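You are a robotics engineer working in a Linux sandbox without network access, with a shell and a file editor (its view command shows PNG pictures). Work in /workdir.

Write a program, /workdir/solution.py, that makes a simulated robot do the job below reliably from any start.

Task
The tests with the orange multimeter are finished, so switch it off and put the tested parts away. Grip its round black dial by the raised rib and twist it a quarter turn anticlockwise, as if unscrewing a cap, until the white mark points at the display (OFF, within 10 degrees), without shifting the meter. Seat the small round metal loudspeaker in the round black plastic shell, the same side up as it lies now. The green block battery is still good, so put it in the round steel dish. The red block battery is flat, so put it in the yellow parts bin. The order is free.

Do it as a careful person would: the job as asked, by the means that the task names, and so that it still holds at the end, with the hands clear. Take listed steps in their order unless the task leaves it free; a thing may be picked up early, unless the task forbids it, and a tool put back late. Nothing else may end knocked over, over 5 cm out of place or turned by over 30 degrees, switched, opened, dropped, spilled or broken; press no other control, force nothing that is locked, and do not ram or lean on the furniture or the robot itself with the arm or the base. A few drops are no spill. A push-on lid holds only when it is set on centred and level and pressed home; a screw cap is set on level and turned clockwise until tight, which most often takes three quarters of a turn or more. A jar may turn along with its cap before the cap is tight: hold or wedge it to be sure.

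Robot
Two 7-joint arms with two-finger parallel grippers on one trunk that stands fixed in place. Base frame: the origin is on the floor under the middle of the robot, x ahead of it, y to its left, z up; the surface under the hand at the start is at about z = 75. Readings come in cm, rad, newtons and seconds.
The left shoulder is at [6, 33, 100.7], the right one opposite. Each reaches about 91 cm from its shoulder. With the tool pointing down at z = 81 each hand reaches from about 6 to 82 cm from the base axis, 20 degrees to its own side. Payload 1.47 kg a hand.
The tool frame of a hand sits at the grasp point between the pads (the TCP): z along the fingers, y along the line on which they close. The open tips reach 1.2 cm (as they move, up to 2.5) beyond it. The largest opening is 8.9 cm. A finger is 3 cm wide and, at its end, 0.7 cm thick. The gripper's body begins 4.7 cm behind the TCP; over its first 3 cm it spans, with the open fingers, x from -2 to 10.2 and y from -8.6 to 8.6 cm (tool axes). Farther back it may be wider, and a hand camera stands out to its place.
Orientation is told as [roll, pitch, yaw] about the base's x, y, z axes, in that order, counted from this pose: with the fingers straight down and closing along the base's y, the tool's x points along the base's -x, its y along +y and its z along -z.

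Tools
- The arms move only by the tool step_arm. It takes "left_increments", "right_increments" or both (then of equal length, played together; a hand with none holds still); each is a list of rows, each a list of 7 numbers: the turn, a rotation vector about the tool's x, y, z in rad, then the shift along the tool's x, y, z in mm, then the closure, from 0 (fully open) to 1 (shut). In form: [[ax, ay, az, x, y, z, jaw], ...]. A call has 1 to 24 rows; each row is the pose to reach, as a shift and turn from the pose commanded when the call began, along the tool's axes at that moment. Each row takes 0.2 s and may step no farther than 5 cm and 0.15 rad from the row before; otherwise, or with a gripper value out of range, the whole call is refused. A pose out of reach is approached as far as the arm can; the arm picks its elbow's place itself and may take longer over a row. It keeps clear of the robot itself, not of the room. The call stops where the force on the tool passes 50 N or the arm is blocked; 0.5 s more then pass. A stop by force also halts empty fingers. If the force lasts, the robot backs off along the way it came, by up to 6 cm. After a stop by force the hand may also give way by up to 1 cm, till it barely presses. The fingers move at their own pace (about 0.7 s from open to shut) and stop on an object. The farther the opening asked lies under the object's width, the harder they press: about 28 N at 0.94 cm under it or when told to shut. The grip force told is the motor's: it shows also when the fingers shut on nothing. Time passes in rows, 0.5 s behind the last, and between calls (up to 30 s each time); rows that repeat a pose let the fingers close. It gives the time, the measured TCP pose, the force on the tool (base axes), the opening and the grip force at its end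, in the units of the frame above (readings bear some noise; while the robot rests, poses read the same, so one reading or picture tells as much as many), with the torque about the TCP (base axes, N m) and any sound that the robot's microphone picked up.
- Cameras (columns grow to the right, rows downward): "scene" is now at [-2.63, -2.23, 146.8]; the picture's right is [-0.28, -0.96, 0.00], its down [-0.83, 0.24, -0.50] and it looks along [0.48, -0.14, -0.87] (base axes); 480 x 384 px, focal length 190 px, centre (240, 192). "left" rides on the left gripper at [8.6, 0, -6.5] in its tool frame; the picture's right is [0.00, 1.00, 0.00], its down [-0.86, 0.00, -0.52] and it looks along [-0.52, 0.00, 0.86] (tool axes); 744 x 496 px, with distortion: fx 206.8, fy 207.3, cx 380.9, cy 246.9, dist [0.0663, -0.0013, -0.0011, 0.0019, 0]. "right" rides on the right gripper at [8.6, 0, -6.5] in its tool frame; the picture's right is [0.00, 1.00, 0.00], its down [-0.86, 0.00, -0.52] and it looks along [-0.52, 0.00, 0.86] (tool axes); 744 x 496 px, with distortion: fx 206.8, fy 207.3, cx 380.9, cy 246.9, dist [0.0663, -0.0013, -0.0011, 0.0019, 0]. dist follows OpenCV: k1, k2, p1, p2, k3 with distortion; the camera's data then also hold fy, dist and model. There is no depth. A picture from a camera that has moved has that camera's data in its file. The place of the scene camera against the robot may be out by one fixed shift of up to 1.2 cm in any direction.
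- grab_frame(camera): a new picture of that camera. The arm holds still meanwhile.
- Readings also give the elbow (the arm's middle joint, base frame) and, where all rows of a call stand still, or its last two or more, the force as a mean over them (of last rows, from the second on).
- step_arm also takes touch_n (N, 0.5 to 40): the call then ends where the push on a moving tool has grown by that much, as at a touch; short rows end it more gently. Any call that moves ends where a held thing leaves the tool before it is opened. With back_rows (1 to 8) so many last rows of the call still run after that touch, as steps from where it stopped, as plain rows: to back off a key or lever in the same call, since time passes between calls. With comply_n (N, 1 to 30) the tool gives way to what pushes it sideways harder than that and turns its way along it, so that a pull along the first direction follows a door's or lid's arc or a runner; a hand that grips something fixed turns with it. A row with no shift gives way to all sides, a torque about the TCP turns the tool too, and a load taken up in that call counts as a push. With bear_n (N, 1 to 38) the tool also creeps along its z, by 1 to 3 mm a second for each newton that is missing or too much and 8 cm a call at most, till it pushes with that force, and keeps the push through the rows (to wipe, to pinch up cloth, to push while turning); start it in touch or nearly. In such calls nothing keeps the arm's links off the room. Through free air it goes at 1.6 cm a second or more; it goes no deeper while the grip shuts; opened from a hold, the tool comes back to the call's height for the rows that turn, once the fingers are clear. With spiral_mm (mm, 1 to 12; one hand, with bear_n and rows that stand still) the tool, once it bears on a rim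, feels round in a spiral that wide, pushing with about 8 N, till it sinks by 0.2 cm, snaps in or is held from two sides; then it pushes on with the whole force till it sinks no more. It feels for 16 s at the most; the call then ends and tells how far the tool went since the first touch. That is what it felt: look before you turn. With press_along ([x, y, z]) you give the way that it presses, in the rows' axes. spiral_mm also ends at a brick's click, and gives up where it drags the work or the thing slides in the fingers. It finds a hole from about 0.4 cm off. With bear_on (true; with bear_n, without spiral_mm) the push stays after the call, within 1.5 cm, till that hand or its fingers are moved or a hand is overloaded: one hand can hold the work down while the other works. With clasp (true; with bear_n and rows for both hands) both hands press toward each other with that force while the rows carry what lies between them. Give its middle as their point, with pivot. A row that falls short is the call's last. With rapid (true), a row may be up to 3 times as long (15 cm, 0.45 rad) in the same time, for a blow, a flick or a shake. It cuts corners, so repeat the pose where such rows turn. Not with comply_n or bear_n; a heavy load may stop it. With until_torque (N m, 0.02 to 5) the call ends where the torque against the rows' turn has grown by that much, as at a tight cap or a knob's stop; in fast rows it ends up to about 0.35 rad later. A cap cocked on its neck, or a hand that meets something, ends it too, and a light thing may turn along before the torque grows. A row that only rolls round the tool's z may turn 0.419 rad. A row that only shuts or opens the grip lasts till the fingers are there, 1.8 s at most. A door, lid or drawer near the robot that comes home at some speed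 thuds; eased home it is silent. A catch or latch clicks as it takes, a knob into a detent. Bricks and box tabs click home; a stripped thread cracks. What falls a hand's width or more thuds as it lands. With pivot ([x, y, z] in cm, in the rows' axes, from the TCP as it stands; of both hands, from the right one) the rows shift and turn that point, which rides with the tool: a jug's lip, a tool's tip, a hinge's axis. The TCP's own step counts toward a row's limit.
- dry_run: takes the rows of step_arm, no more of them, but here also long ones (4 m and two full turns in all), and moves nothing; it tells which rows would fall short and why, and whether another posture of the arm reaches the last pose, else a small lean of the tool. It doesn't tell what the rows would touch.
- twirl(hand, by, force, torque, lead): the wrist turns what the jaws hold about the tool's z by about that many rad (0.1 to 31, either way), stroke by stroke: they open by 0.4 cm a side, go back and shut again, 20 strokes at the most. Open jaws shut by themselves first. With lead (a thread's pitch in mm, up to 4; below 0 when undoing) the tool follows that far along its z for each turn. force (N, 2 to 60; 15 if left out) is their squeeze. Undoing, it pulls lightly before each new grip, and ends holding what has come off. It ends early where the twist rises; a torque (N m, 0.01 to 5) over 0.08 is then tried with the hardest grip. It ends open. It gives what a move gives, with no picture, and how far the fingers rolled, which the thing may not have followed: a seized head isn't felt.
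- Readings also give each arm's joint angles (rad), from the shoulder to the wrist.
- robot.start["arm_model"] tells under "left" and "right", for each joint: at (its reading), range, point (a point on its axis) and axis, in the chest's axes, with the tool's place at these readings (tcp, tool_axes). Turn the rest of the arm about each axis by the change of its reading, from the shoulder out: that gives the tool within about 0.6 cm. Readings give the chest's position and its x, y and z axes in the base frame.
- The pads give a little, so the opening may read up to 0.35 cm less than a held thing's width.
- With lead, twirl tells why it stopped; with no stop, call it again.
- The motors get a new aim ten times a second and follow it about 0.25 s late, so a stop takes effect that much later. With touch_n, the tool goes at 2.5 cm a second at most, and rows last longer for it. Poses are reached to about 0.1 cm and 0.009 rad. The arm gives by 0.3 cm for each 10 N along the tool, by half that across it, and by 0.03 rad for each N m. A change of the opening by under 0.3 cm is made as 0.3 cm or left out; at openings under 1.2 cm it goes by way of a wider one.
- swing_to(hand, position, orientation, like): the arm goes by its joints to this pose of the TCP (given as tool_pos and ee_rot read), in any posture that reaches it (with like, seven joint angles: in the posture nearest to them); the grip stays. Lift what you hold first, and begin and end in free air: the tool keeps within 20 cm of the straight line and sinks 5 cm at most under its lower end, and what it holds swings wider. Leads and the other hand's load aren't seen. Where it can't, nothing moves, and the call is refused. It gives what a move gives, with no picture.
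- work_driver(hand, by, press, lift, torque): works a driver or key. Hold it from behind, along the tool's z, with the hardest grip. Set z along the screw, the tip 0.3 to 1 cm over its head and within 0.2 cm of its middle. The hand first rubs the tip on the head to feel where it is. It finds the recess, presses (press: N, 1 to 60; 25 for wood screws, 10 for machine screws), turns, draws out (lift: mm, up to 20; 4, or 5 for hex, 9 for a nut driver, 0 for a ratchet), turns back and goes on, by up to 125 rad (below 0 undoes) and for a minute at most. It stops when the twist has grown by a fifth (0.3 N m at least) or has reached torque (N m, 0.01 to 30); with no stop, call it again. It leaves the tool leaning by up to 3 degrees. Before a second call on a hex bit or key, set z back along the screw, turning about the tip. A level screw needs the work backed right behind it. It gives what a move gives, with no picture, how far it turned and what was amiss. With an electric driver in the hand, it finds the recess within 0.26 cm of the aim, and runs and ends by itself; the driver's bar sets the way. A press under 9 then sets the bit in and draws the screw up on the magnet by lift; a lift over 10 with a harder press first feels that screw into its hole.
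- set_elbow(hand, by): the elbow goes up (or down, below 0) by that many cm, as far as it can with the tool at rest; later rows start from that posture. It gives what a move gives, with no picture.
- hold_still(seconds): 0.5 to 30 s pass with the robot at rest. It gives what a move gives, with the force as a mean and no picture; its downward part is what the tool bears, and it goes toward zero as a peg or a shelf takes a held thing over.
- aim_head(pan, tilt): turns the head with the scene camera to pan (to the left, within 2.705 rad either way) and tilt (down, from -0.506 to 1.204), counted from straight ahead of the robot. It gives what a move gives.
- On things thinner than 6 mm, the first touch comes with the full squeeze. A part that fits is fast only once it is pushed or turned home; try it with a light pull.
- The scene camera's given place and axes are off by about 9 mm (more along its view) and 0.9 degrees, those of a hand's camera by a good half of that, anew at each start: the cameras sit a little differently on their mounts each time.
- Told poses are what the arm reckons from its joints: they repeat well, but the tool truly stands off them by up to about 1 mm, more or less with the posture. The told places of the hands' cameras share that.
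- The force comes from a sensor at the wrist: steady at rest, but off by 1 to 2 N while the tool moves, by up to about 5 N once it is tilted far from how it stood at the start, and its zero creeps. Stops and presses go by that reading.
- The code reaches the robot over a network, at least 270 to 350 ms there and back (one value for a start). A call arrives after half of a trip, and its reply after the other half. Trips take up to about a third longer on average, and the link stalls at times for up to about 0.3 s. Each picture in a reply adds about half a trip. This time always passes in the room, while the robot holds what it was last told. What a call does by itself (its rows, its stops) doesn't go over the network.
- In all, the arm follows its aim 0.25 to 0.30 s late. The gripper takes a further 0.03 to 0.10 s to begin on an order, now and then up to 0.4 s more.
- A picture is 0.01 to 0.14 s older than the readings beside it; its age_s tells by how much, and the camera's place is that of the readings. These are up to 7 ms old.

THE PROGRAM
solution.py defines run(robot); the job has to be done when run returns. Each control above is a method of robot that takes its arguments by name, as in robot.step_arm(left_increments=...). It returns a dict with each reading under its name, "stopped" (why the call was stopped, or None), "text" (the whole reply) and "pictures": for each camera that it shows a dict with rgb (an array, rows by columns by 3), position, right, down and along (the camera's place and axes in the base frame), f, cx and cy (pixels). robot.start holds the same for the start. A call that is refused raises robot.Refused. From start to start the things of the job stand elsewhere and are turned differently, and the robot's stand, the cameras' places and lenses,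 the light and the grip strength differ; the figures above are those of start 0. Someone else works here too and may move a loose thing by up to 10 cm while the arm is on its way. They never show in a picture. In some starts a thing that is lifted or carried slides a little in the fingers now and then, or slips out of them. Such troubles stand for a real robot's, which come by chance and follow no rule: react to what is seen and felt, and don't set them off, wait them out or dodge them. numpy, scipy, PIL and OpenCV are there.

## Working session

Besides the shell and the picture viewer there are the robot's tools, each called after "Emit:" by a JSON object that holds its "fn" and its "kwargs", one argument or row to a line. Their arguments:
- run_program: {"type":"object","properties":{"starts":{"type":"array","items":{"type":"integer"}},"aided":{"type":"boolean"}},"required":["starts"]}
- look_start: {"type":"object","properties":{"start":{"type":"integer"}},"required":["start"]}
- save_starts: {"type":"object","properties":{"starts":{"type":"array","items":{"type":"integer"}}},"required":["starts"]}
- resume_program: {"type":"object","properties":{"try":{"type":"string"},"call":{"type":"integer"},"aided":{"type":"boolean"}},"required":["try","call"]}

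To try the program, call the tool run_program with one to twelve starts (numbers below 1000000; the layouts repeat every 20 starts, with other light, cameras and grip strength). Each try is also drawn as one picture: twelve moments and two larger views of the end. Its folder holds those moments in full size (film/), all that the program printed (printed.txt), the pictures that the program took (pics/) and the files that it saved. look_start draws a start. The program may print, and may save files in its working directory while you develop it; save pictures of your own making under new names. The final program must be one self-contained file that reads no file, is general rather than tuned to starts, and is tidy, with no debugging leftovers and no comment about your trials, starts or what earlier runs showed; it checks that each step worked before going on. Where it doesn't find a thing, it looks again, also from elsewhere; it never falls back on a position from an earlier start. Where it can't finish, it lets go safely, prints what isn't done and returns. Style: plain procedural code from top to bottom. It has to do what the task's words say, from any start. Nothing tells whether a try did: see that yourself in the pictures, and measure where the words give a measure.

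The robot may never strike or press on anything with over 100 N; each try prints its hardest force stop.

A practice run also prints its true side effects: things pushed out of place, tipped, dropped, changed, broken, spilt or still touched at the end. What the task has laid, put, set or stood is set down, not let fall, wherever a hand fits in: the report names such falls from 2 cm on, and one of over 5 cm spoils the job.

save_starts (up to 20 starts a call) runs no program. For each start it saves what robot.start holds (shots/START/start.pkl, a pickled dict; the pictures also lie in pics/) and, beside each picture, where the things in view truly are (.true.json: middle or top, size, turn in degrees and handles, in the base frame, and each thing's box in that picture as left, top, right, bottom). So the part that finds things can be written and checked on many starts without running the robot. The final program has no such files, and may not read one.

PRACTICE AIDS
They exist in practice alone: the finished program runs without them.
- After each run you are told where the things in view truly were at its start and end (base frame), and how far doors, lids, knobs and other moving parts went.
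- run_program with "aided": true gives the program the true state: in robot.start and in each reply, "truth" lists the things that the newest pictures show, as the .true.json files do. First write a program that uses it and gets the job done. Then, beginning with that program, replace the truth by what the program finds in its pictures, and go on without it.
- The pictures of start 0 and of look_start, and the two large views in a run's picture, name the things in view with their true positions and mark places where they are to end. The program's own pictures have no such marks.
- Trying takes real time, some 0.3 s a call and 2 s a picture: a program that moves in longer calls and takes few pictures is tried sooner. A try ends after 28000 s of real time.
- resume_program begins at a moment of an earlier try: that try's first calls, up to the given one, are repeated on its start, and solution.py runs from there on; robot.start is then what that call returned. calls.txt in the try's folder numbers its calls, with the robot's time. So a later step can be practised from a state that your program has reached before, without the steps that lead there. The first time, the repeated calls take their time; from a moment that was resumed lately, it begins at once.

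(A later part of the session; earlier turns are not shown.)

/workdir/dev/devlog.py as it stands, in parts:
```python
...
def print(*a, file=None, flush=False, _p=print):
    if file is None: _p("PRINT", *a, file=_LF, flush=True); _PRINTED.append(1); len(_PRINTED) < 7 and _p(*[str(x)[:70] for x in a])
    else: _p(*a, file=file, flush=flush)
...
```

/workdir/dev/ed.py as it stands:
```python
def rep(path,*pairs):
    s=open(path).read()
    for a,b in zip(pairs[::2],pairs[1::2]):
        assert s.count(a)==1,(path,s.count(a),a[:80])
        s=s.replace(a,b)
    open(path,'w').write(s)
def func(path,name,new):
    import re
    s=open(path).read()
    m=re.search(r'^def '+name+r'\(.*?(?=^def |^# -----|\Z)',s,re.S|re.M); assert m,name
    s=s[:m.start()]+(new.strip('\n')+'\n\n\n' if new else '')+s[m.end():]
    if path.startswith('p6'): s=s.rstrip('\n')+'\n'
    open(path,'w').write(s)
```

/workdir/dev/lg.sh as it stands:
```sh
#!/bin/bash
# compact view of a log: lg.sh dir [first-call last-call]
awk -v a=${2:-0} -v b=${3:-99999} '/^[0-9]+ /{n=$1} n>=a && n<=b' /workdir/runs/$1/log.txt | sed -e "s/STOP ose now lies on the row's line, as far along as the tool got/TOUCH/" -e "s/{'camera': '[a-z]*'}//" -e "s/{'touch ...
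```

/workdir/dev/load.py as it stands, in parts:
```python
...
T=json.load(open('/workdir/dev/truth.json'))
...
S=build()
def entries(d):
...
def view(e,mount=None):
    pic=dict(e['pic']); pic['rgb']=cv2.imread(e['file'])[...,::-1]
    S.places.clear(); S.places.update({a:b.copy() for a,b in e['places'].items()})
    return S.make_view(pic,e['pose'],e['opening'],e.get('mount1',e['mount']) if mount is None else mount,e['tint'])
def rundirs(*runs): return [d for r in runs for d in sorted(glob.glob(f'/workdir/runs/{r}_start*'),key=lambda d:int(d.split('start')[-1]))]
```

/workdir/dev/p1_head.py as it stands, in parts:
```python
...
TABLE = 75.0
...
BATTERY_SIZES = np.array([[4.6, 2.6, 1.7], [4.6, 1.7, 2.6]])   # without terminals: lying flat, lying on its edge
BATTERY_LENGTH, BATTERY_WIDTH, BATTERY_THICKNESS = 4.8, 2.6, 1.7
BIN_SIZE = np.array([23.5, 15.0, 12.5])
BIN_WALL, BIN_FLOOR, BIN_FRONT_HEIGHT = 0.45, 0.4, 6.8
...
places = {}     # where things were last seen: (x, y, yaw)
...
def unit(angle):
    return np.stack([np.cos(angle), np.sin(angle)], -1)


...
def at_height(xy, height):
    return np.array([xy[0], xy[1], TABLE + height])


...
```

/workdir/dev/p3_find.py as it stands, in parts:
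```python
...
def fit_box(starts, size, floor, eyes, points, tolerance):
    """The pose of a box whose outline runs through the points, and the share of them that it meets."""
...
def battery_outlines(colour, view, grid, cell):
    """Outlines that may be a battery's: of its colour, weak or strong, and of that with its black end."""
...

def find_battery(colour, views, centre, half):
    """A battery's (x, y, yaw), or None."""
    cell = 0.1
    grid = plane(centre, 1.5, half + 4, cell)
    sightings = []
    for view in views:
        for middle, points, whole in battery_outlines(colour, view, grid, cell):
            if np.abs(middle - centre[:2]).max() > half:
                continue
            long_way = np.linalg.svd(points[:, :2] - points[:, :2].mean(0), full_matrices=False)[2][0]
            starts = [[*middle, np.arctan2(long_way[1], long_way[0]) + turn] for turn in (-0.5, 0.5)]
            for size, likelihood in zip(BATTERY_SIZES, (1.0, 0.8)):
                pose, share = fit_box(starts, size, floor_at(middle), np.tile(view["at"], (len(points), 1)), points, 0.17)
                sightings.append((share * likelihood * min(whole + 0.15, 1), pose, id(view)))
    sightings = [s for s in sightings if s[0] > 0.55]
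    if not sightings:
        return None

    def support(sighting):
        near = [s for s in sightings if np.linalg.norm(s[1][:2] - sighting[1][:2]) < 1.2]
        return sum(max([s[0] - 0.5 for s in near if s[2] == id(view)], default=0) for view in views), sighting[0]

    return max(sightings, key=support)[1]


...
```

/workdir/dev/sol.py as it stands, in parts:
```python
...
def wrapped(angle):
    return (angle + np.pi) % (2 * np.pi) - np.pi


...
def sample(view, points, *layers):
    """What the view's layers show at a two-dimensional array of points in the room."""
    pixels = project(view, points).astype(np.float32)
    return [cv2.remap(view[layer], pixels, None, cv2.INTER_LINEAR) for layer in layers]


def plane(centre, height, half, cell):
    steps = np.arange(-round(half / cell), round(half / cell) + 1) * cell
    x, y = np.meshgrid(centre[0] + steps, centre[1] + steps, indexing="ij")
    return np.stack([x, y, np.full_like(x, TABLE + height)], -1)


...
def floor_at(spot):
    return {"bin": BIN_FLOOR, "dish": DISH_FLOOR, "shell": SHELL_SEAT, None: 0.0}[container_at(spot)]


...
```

View /workdir/dev/a.png

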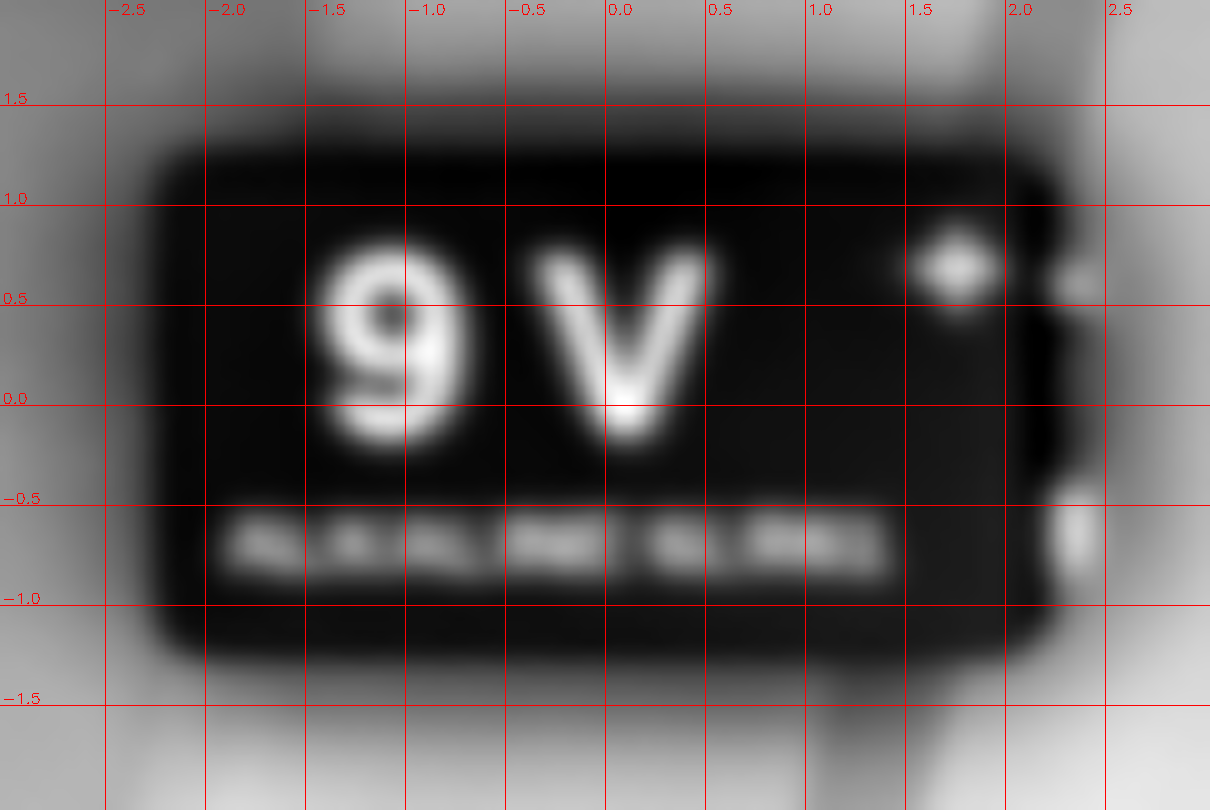

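```bash
cd /workdir/dev && python3 - <<'EOF'
from ed import *
rep('p1_head.py','''BIN_SIZE = np.array''','''BATTERY_PRINT = [[(-0.85, 0.4), (-1.07, 0.2), (-1.3, 0.42), (-1.2, 0.65), (-0.95, 0.65), (-0.83, 0.35), (-0.9, 0), (-1.25, -0.05)],
                 [(-0.24, 0.68), (0.1, -0.05), (0.43, 0.68)], [(1.6, 0.68), (1.92, 0.68)], [(1.76, 0.52), (1.76, 0.84)],
                 [(-1.8, -0.69), (1.3, -0.69)]]     # strokes of the white "9 V", the plus sign and the line of small text
BIN_SIZE = np.array''')
func('p3_find.py','find_battery','''
def match_print(view, pose):
    """How well a battery's white print shows near a pose, and the pose at which it shows best."""
    cell, face, search = 0.05, np.array([40, 21]), 16
    template = np.zeros(2 * face[::-1] + 1, np.float32)
    cv2.polylines(template, [np.int32(np.round(np.divide(stroke, cell)) + face) for stroke in BATTERY_PRINT], False, 1, 2)
    template = cv2.GaussianBlur(template, (0, 0), (0.05 + np.linalg.norm(view["at"] - at_height(pose, 0)) / 250) / cell)
    along, across = np.meshgrid(*[np.arange(-half - search, half + search + 1) * cell for half in face])
    best = 0, pose
    for yaw in (pose[2] + np.add.outer([0, np.pi], np.arange(-7, 8) * 0.05)).ravel():
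        flat = pose[:2] + along[..., None] * unit(yaw) + across[..., None] * unit(yaw + np.pi / 2)
        light, = sample(view, np.dstack([flat, np.full(along.shape, TABLE + floor_at(pose) + BATTERY_THICKNESS)]), "light")
        score = cv2.matchTemplate(light, template, cv2.TM_CCOEFF_NORMED)
        i, j = np.unravel_index(score.argmax(), score.shape)
        if score[i, j] > best[0]:
            best = score[i, j], np.append(flat[i + face[1], j + face[0]], yaw)
    return best


def battery_fits(colour, view, centre, half):
    """Poses at which a battery's outline would fit a patch of its colour, each with how well it would."""
    cell = 0.1
    fits = []
    for middle, points, whole in battery_outlines(colour, view, plane(centre, 1.5, half + 4, cell), cell):
        if np.abs(middle - centre[:2]).max() < half:
            long_way = np.linalg.svd(points[:, :2] - points[:, :2].mean(0), full_matrices=False)[2][0]
            starts = [[*middle, np.arctan2(long_way[1], long_way[0]) + turn] for turn in (-0.5, 0.5)]
            for size, likelihood in zip(BATTERY_SIZES, (1.0, 0.9)):
                pose, share = fit_box(starts, size, floor_at(middle), np.tile(view["at"], (len(points), 1)), points, 0.17)
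                fits.append((share * likelihood * min(whole + 0.15, 1), pose))
    return fits


def find_battery(colour, views, centre, half):
    return None
''')
EOF
cat > tlab3.py <<'EOF'
from load import *
import multiprocessing as mp
def truth_of(d,e,name):
    t=e['truth'].get(name)
    if t is not None: return np.array([t[0],t[1],np.radians(t[3])])
    if any(x['load']==name for x in L_[d] if x['n']<=e['n']): return None
    t=T[str(int(d.split('start')[-1])%20)][name]; return np.array([t[0],t[1],np.radians(t[2])])
L_={}
def work(d):
    L=L_[d]=entries(d); out=[]; seen=0
    for k,e in enumerate(L):
        for name,nv,c,half,res in e['sights']:
            if name not in('red','green'): continue
            t=truth_of(d,e,name)
            if t is None: continue
            if nv>1:
                seen+=1
                if seen>2: continue
            for x in L[k-nv+1:k+1]:
                v=view(x); 
                if nv>1:
                    for z in e['sights']:
                        if z[0] in('bin','dish') and z[4] is not None: S.places[z[0]]=z[4]
                for share,pose in S.battery_fits(name,v,c,half):
                    if share<.3: continue
                    sc,p=S.match_print(v,pose)
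                    out.append((d.split('/')[-1],x['n'],name,nv,e['tag'][0].split(':')[0],share,sc,pose-t,p-t,np.linalg.norm(v['at']-S.at_height(pose,0)),t))
    return out
if __name__=='__main__':
    with mp.Pool(2) as P: R=sum(P.map(work,[d for d in rundirs('010','011','015') if '204' not in d],1),[])
    pickle.dump(R,open('lab3.pkl','wb'))
EOF
export OMP_NUM_THREADS=1 OPENBLAS_NUM_THREADS=1; time python3 tlab3.py; python3 - <<'EOF'
import pickle,numpy as np
R=pickle.load(open('/workdir/dev/lab3.pkl','rb'))
for kind in (1,7):
    true=[r for r in R if (r[3]>1)==(kind>1) and np.linalg.norm(r[8][:2])<1.5]; false=[r for r in R if (r[3]>1)==(kind>1) and np.linalg.norm(r[8][:2])>3]
    best={}
    for r in true: best[r[:3]]=max(best.get(r[:3],r),r,key=lambda r:r[6])
    print(kind,'true',len(best),np.percentile([r[6] for r in best.values()],[0,2,5,10,25,50,90]).round(2),'false',len(false),np.percentile([r[6] for r in false],[50,90,99,100]).round(2))
    print(' false top',[(r[0],r[1],round(r[5],2),round(float(r[6]),2)) for r in sorted(false,key=lambda r:-r[6])[:6]])
    print(' true low',[(r[0],r[1],r[4],round(r[5],2),round(float(r[6]),2)) for r in sorted(best.values(),key=lambda r:r[6])[:12]])
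    g=[r for r in best.values() if r[6]>.6]
    e=np.array([[r[8][:2]@[np.cos(r[10][2]),np.sin(r[10][2])],r[8][:2]@[-np.sin(r[10][2]),np.cos(r[10][2])],(r[8][2]+np.pi)%(2*np.pi)-np.pi] for r in g]); print(' err mean',e.mean(0).round(2),'sd',e.std(0).round(2),'max',np.abs(e).max(0).round(2))
EOF
```

```text
1 true 201 [0.33 0.5  0.55 0.66 0.78 0.84 0.9 ] false 165 [0.37 0.46 0.61 0.61]
 false top [('015_start218', 193, np.float64(0.61), 0.61), ('015_start218', 193, np.float64(0.48), 0.61), ('015_start218', 184, np.float64(0.64), 0.61), ('015_start218', 184, np.float64(0.5), 0.61), ('015_start218', 178, np.float64(0.5), 0.61), ('015_start218', 178, np.float64(0.62), 0.61)]
 true low [('015_start209', 114, 'pick_up', np.float64(0.72), 0.33), ('011_start111', 123, 'pick_up', np.float64(0.7), 0.41), ('011_start117', 224, 'pick_up', np.float64(0.52), 0.41), ('011_start117', 261, 'pick_up', np.float64(0.53), 0.49), ('015_start217', 90, 'at_home', np.float64(0.6), 0.5), ('011_start119', 318, 'at_home', np.float64(0.78), 0.52), ('015_start207', 89, 'pick_up', np.float64(0.65), 0.52), ('015_start217', 97, 'pick_up', np.float64(0.53), 0.52), ('010_start12', 125, 'pick_up', np.float64(0.66), 0.53), ('011_start119', 250, 'at_home', np.float64(0.87), 0.54), ('010_start10', 142, 'at_home', np.float64(0.71), 0.55), ('010_start4', 83, 'at_home', np.float64(0.46), 0.56)]
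 err mean [-0.11  0.    0.  ] sd [0.14 0.11 0.01] max [0.85 0.34 0.05]
7 true 263 [0.24 0.43 0.48 0.6  0.77 0.87 0.92] false 1466 [0.42 0.56 0.73 0.75]
 false top [('011_start114', 32, np.float64(0.56), 0.75), ('011_start114', 32, np.float64(0.56), 0.75), ('015_start218', 32, np.float64(0.76), 0.74), ('015_start218', 32, np.float64(0.76), 0.74), ('015_start218', 32, np.float64(0.53), 0.74), ('015_start218', 32, np.float64(0.53), 0.74)]
 true low [('015_start209', 39, 'survey', np.float64(0.47), 0.24), ('011_start111', 39, 'survey', np.float64(0.58), 0.26), ('015_start207', 39, 'survey', np.float64(0.7), 0.32), ('011_start107', 39, 'survey', np.float64(0.65), 0.34), ('011_start119', 41, 'survey', np.float64(0.64), 0.43), ('011_start113', 30, 'survey', np.float64(0.56), 0.43), ('010_start2', 43, 'survey', np.float64(0.62), 0.43), ('011_start109', 39, 'survey', np.float64(0.58), 0.44), ('015_start208', 41, 'survey', np.float64(0.42), 0.44), ('015_start216', 41, 'survey', np.float64(0.56), 0.46), ('011_start117', 33, 'survey', np.float64(0.4), 0.46), ('015_start219', 44, 'survey', np.float64(0.65), 0.46)]
 err mean [-0.12  0.04  0.04] sd [0.21 0.19 0.35] max [1.24 1.12 3.1 ]
real	2m54.336s
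user	5m30.406s
sys	0m12.563s
```

```bash
cd /workdir/dev && cat > tlab4.py <<'EOF'
from load import *
import multiprocessing as mp, collections
R=pickle.load(open('lab3.pkl','rb'))
by=collections.defaultdict(list)
for r in R: by[r[0]].append(r)
def work(name):
    d='/workdir/runs/'+name; L={e['n']:e for e in entries(d)}; out=[]; last=None; done=[]
    for r in by[name]:
        pose=r[7]+r[10]
        if any(x[0]==r[1] and np.linalg.norm(x[1][:2]-pose[:2])<.3 and abs(np.sin(x[1][2]-pose[2]))<.1 for x in done): continue
        done.append((r[1],pose))
        if last!=r[1]: v=view(L[r[1]]); last=r[1]
        g=S.plane(pose,S.floor_at(pose)+1.7,4,.05)
        out.append((r,[np.float16(x) for x in S.sample(v,g,'light',r[2],'clear')]))
    return out
if __name__=='__main__':
    with mp.Pool(2) as P: pickle.dump(sum(P.map(work,list(by),1),[]),open('lab4.pkl','wb'))
EOF
export OMP_NUM_THREADS=1 OPENBLAS_NUM_THREADS=1; time python3 tlab4.py
cat > tlab5.py <<'EOF'
from load import *
import multiprocessing as mp
C=pickle.load(open('lab4.pkl','rb'))
def match(c,var):
    r,(light,hue,clear)=c; light,hue=np.float32(light),np.float32(hue); pose=r[7]+r[10]
    cell,face,search=.05,np.array([40,21]),16
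    t=np.zeros(2*face[::-1]+1,np.float32)
    cv2.polylines(t,[np.int32(np.round(np.divide(s,cell))+face) for s in S.BATTERY_PRINT],False,1,2)
    t=cv2.GaussianBlur(t,(0,0),(var['b0']+r[9]/var['b1'])/cell)
    k=np.ones((var['k'],var['k']),np.uint8) if var['k'] else None
    th=lambda x: x if k is None else cv2.morphologyEx(x,cv2.MORPH_TOPHAT,k)
    t=th(t)
    a,b=np.meshgrid(*[np.arange(-h-search,h+search+1)*cell for h in face]); best=(-1,pose)
    for yaw in (pose[2]+np.add.outer([0,np.pi],np.arange(-5,6)*.07)).ravel():
        off=a[...,None]*S.unit(yaw)+b[...,None]*S.unit(yaw+np.pi/2); m=np.float32(off[...,::-1]/cell+80)
        l,h=cv2.remap(light,m,None,1),cv2.remap(hue,m,None,1)
        s=var['wl']*cv2.matchTemplate(th(l),t,cv2.TM_CCOEFF_NORMED)
        if var['wl']<1: s=s+(1-var['wl'])*cv2.matchTemplate(th(-h),t,cv2.TM_CCOEFF_NORMED)
        if var['cov']: s=s*cv2.matchTemplate(np.float32(h>.06),np.float32(t<.1)/np.sum(t<.1),cv2.TM_CCORR)
        i,j=np.unravel_index(s.argmax(),s.shape)
        if s[i,j]>best[0]: best=s[i,j],np.append(pose[:2]+off[i+face[1],j+face[0]],yaw)
    return best
def ev(var):
    M=[(c[0],*match(c,var)) for c in C]; txt=str(var)
    for kind in (1,7):
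        best={}; false=[]
        for r,s,p in M:
            if (r[3]>1)!=(kind>1): continue
            e=np.linalg.norm((p-r[10])[:2])
            if e<1.5: best[r[:3]]=max(best.get(r[:3],0),s)
            elif e>3: false.append(s)
        txt+='\n  %d true %s false %s'%(kind,np.percentile(list(best.values()),[0,2,5,10,25,50,90]).round(2),np.percentile(false,[50,90,99,100]).round(2))
    return txt
if __name__=='__main__':
    base=dict(b0=.05,b1=250,k=0,wl=1,cov=0)
    V=[dict(base,**v) for v in eval(sys.argv[1])]
    with mp.Pool(2) as P: print('\n'.join(P.map(ev,V,1)))
EOF
time python3 tlab5.py "[dict(k=17),dict(k=17,cov=1),dict(k=17,wl=.5),dict(k=17,wl=.5,cov=1),dict(cov=1),dict(k=25,wl=.5,cov=1)]"
```

```text
real	0m7.777s
user	0m12.700s
sys	0m1.464s
multiprocessing.pool.RemoteTraceback: 
"""
Traceback (most recent call last):
  File "/workdir/dev/tlab5.py", line 24, in ev
    M=[(c[0],*match(c,var)) for c in C]; txt=str(var)
              ~~~~~^^^^^^^
  File "/workdir/dev/tlab5.py", line 19, in match
    if var['cov']: s=s*cv2.matchTemplate(np.float32(h>.06),np.float32(t<.1)/np.sum(t<.1),cv2.TM_CCORR)
                       ~~~~~~~~~~~~~~~~~^^^^^^^^^^^^^^^^^^^^^^^^^^^^^^^^^^^^^^^^^^^^^^^^^^^^^^^^^^^^^^
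cv2.error: OpenCV(4.12.0) /io/opencv/modules/imgproc/src/templmatch.cpp:1168: error: (-215:Assertion failed) (depth == CV_8U || depth == CV_32F) && type == _templ.type() && _img.dims() <= 2 in function 'matchTemplate'

"""

The above exception was the direct cause of the following exception:

Traceback (most recent call last):
  File "/workdir/dev/tlab5.py", line 37, in <module>
    with mp.Pool(2) as P: print('\n'.join(P.map(ev,V,1)))
                                          ~~~~~^^^^^^^^
cv2.error: OpenCV(4.12.0) /io/opencv/modules/imgproc/src/templmatch.cpp:1168: error: (-215:Assertion failed) (depth == CV_8U || depth == CV_32F) && type == _templ.type() && _img.dims() <= 2 in function 'matchTemplate'


real	1m11.562s
user	1m52.895s
sys	0m0.236s
```

```bash
cd /workdir/dev && sed -i 's|np.float32(t<.1)/np.sum(t<.1)|np.float32((t<.1)/np.sum(t<.1))|' tlab5.py; export OMP_NUM_THREADS=1 OPENBLAS_NUM_THREADS=1; time python3 tlab5.py "[dict(k=17),dict(k=17,cov=1),dict(k=17,wl=.5),dict(k=17,wl=.5,cov=1),dict(cov=1),dict(wl=.5,cov=1)]"
```

```text
{'b0': 0.05, 'b1': 250, 'k': 17, 'wl': 1, 'cov': 0}
  1 true [0.5  0.78 0.82 0.84 0.89 0.91 0.93] false [0.39 0.48 0.63 0.63]
  7 true [0.29 0.53 0.68 0.79 0.84 0.88 0.92] false [0.47 0.63 0.75 0.8 ]
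{'b0': 0.05, 'b1': 250, 'k': 17, 'wl': 1, 'cov': 1}
  1 true [0.39 0.7  0.81 0.84 0.89 0.91 0.93] false [0.29 0.43 0.63 0.63]
  7 true [0.04 0.3  0.48 0.73 0.83 0.88 0.92] false [0.24 0.47 0.63 0.77]
{'b0': 0.05, 'b1': 250, 'k': 17, 'wl': 0.5, 'cov': 0}
  1 true [0.41 0.74 0.81 0.85 0.88 0.9  0.92] false [0.28 0.41 0.58 0.58]
  7 true [0.22 0.42 0.55 0.76 0.83 0.87 0.91] false [0.31 0.46 0.62 0.71]
{'b0': 0.05, 'b1': 250, 'k': 17, 'wl': 0.5, 'cov': 1}
  1 true [0.29 0.68 0.81 0.84 0.88 0.9  0.92] false [0.21 0.4  0.58 0.58]
  7 true [0.04 0.24 0.34 0.69 0.82 0.87 0.91] false [0.17 0.38 0.57 0.67]
{'b0': 0.05, 'b1': 250, 'k': 0, 'wl': 1, 'cov': 1}
  1 true [0.27 0.48 0.54 0.66 0.78 0.84 0.9 ] false [0.29 0.46 0.61 0.61]
  7 true [0.09 0.25 0.37 0.53 0.76 0.87 0.92] false [0.24 0.44 0.69 0.75]
{'b0': 0.05, 'b1': 250, 'k': 0, 'wl': 0.5, 'cov': 1}
  1 true [0.25 0.46 0.59 0.67 0.76 0.83 0.9 ] false [0.24 0.44 0.56 0.56]
  7 true [0.06 0.19 0.3  0.45 0.65 0.79 0.89] false [0.21 0.38 0.63 0.67]
real	4m22.782s
user	7m20.565s
sys	0m0.303s
```

```bash
cd /workdir/dev && W=200 ./lg.sh 015_start218 55 72 | grep -v "grab_frame" | cut -c1-190;  W=200 ./lg.sh 015_start218 88 113 | grep -v "grab_frame" | cut -c1-190; grep -h -B1 "spiral" /workdir/runs/01[0-5]_start*/log.txt | cut -c1-220 | sed -e 's/, /,/g' | head -60
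```

```text
   SIGHT speaker 1 [57.95,-43.68,0.0]
56 t 121.0 r 8 T4 [58.03,-43.6,80.18] [0.002,0.0,-2.882] op 4.12 F [0.3,0.0,0.3] E125 
57 t 123.9 r 10 T2.5 [58.02,-43.64,78.19] [0.002,0.0,-2.873] op 4.12 F [0.0,0.0,0.1] E124 
58 t 125.4 r 1  [58.03,-43.64,78.22] [0.003,0.0,-2.873] op 2.68 F [0.1,-0.1,0.6] E124 
59 t 126.7 r 2  [58.01,-43.57,81.21] [0.002,0.0,-2.873] op 2.68 F [0.0,0.0,-0.2] E125 
   PLAN_RELEASE [51.003,-13.826,79.12,0.003,0.0,3.41]
62 t 130.1 r 8  [58.08,-43.62,92.49] [-0.002,-0.007,-2.873] op 2.68 F [-0.1,0.1,-0.2] E128 
63 t 133.8 r 13  [44.19,-15.69,92.46] [-0.002,0.0,-2.875] op 2.68 F [0.1,0.1,-0.3] E130 
64 t 138.2 r 17 T4 [44.17,-15.71,84.0] [0.002,0.005,-2.874] op 2.65 F [0.1,0.3,-0.4] E130 
   SIGHT shell 1 [51.11,-13.93,0.0]
   PLAN_RELEASE [51.11,-13.954,79.12,0.003,0.0,3.409]
67 t 140.8 r 3  [51.13,-13.9,82.43] [0.0,0.001,-2.873] op 2.68 F [0.2,0.3,-0.2] E127 
68 t 142.1 r 2 T4 [51.11,-13.95,81.68] [0.007,-0.002,-2.873] op 2.68 F [0.0,0.0,-0.2] E127 
   SPEAKER_SLIDE -0.04
70 t 146.6 r 22 T2.5 [51.14,-13.97,79.79] [0.007,-0.002,-2.875] op 2.68 F [0.3,0.0,-0.1] E126 TOUCH
71 t 164.8 r 3 {'bear_n': 5,'spiral_mm': 5} [51.68,-14.17,79.11] [0.003,0.005,-2.871] op 2.68 F [-0.9,1.5,6.4] E125 
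   FEEL_FOR_SEAT False
PRINT Trouble: the loudspeaker did not come to rest where it should
72 t 165.8 r 1  [51.69,-14.17,79.11] [0.003,0.005,-2.871] op 2.68 F [-0.9,1.3,6.1] E125 
88 t 192.9 r 2  [59.18,-18.88,93.95] [0.005,0.002,-2.882] op 4.12 F [0.4,-0.1,0.2] E127 
89 t 198.7 r 20 T4 [59.1,-18.82,84.25] [-0.007,-0.001,-2.882] op 4.12 F [0.2,-0.3,0.3] E124 
   SIGHT speaker 1 [58.91,-18.93,0.0]
91 t 202.0 r 9 T4 [59.19,-18.82,80.26] [-0.002,0.003,-2.88] op 4.12 F [0.2,0.0,0.3] E123 
92 t 203.1 r 1  [59.16,-18.91,80.13] [0.005,-0.002,-2.88] op 4.12 F [0.2,0.1,0.5] E123 
93 t 206.0 r 10 T2.5 [59.17,-18.86,78.3] [-0.003,0.004,-2.88] op 4.12 F [0.6,-0.1,0.8] E122 
94 t 207.1 r 1  [59.17,-18.85,78.27] [0.0,-0.007,-2.881] op 4.12 F [1.5,-0.2,3.6] E122 
95 t 208.3 r 1  [59.16,-18.82,78.26] [0.003,0.003,-2.873] op 4.12 F [0.8,-0.3,4.0] E122 
96 t 209.5 r 1  [59.17,-18.83,78.22] [-0.002,0.0,-2.882] op 4.16 F [0.2,-0.7,5.6] E122 
97 t 211.2 r 1  [59.1,-18.58,78.4] [-0.002,0.005,-2.875] op 2.65 F [-1.6,2.1,7.9] E122 
98 t 212.6 r 2  [59.09,-18.93,80.93] [0.002,0.0,-2.878] op 2.65 F [0.1,0.2,-0.2] E123 
   PLAN_RELEASE [51.054,-13.65,79.3,-0.002,0.005,3.405]
101 t 214.9 r 2  [59.16,-18.84,82.53] [0.002,0.0,-2.878] op 2.65 F [-0.3,0.1,-0.1] E124 
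102 t 217.2 r 7  [44.17,-15.79,84.0] [0.0,-0.004,-2.88] op 2.65 F [0.1,0.3,-0.1] E130 
   SIGHT shell 1 [51.56,-14.4,0.0]
   PLAN_RELEASE [51.504,-14.119,79.3,-0.002,0.005,3.403]
105 t 220.0 r 4  [51.5,-14.04,82.48] [-0.005,0.005,-2.88] op 2.65 F [0.2,0.1,0.0] E127 
106 t 221.2 r 1  [51.6,-14.12,82.6] [-0.005,0.005,-2.88] op 2.65 F [0.0,-0.1,-0.1] E127 
107 t 222.3 r 1  [51.44,-14.19,82.47] [-0.005,0.005,-2.88] op 2.65 F [0.2,0.0,0.0] E127 
108 t 223.5 r 1  [51.47,-14.1,82.47] [0.007,0.009,-2.88] op 2.65 F [0.2,-0.1,0.0] E127 
109 t 224.8 r 2 T4 [51.54,-14.07,81.78] [-0.005,0.005,-2.88] op 2.65 F [0.0,0.1,-0.2] E126 
   SPEAKER_SLIDE 0.02
111 t 229.6 r 22 T2.5 [51.59,-14.12,79.79] [-0.005,0.005,-2.88] op 2.65 F [0.0,-0.1,0.7] E126 TOUCH
112 t 236.6 r 3 {'bear_n': 5,'spiral_mm': 5} [51.4,-14.15,79.05] [-0.002,-0.002,-2.881] op 2.65 F [0.2,-0.1,0.2] E125 STOP d from two sides; the commanded pose is now the measured one
   FEEL_FOR_SEAT True
113 t 238.0 r 1  [51.44,-14.16,79.05] [-0.007,0.0,-2.881] op 3.4 F [0.1,0.1,0.1] E125 
75 t 142.4 r 22 {'touch_n': 2.5} [50.7,-8.88,80.73] [-0.002,0.004,3.134] op 2.6 F [0.3,0.2,0.3] E126 STOP ose now lies on the row's line,as far along as the tool got
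76 t 150.1 r 3 {'bear_n': 5,'spiral_mm': 5} [50.5,-9.05,79.93] [-0.007,0.0,-3.138] op 2.6 F [-0.1,-0.1,0.4] E125 STOP d from two sides; the commanded pose is now the measured one
--
74 t 135.4 r 22 {'touch_n': 2.5} [47.52,-13.09,80.32] [-0.005,-0.227,-1.572] op 2.69 F [0.2,-0.3,1.0] E124 STOP ose now lies on the row's line,as far along as the tool got
75 t 152.8 r 3 {'bear_n': 5,'spiral_mm': 5} [47.55,-13.7,79.75] [-0.012,-0.239,-1.569] op 2.69 F [1.2,-0.9,5.5] E124 
--
112 t 205.4 r 22 {'touch_n': 2.5} [47.34,-14.51,80.1] [-0.002,0.002,-1.826] op 2.65 F [-0.2,-0.2,1.1] E127 STOP ose now lies on the row's line,as far along as the tool got
113 t 209.4 r 3 {'bear_n': 5,'spiral_mm': 5} [47.25,-14.45,79.47] [0.004,0.002,-1.821] op 2.65 F [-0.3,-0.3,1.1] E126 STOP d from two sides; the commanded pose is now the measured one
--
70 t 146.6 r 22 {'touch_n': 2.5} [51.14,-13.97,79.79] [0.007,-0.002,-2.875] op 2.68 F [0.3,0.0,-0.1] E126 STOP ose now lies on the row's line,as far along as the tool got
71 t 164.8 r 3 {'bear_n': 5,'spiral_mm': 5} [51.68,-14.17,79.11] [0.003,0.005,-2.871] op 2.68 F [-0.9,1.5,6.4] E125 
--
111 t 229.6 r 22 {'touch_n': 2.5} [51.59,-14.12,79.79] [-0.005,0.005,-2.88] op 2.65 F [0.0,-0.1,0.7] E126 STOP ose now lies on the row's line,as far along as the tool got
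112 t 236.6 r 3 {'bear_n': 5,'spiral_mm': 5} [51.4,-14.15,79.05] [-0.002,-0.002,-2.881] op 2.65 F [0.2,-0.1,0.2] E125 STOP d from two sides; the commanded pose is now the measured one
```

```bash
cd /workdir/dev && cat > tbin.py <<'EOF'
from load import *
ims=[]; E=[]
for d in rundirs('010','011','015'):
    t=T[str(int(d.split('start')[-1])%20)]['bin']; yaw=np.radians(t[2]-90)
    for e in entries(d):
        s=[s for s in e['sights'] if s[0]=='bin' and s[1]==1 and s[4] is not None]
        if s and '204' not in d:
            p=s[0][4]; er=p[:2]-t[:2]; E.append([er@S.unit(yaw),er@S.unit(yaw+np.pi/2),S.wrapped(p[2]-yaw)])
            if d[-3:] in('208','218','217'):
                v=view(e); a,b=np.meshgrid(np.arange(-15,15,.04),np.arange(9.5,-9.5,-.04))
                g=np.dstack([np.array(t[:2])+a[...,None]*S.unit(yaw)+b[...,None]*S.unit(yaw+np.pi/2),np.full(a.shape,87.5)])
                im=S.sample(v,g,'rgb')[0].clip(0,255).astype(np.uint8)
                cv2.rectangle(im,(int(3.25/.04),int(2/.04)),(int(26.75/.04),int(17/.04)),(255,0,0),1); ims.append(im)
            break
E=np.array(E); print(E.round(2).T, E.mean(0), E.std(0))
cv2.imwrite('a.png',np.vstack([np.hstack(ims[:2]),np.hstack([ims[2],ims[2]*0])])[...,::-1])
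EOF
python3 tbin.py
```

```text
[[ 0.16  0.2   0.04 -0.08  0.52  0.19  0.22  0.19  0.25  0.16  0.15  0.09
  -0.5   0.35  1.16 -0.02  0.61  0.21  0.25  0.09 -0.06  0.3   0.24  0.21]
 [-0.05  0.14  0.07 -0.03  0.11  0.18  0.17 -0.12 -0.21  0.22 -0.05 -0.04
  -0.21  0.12  0.36 -0.15 -0.03  0.05 -0.13  0.09 -0.13 -0.03  0.09  0.16]
 [ 0.    0.01  0.   -0.   -0.    0.01  0.    0.    0.    0.    0.    0.
  -0.01  0.    0.01  0.01 -0.01  0.01  0.    0.    0.01 -0.    0.01 -0.  ]] [0.20544514 0.0237413  0.00259255] [0.2856227  0.14222424 0.00458086]
```

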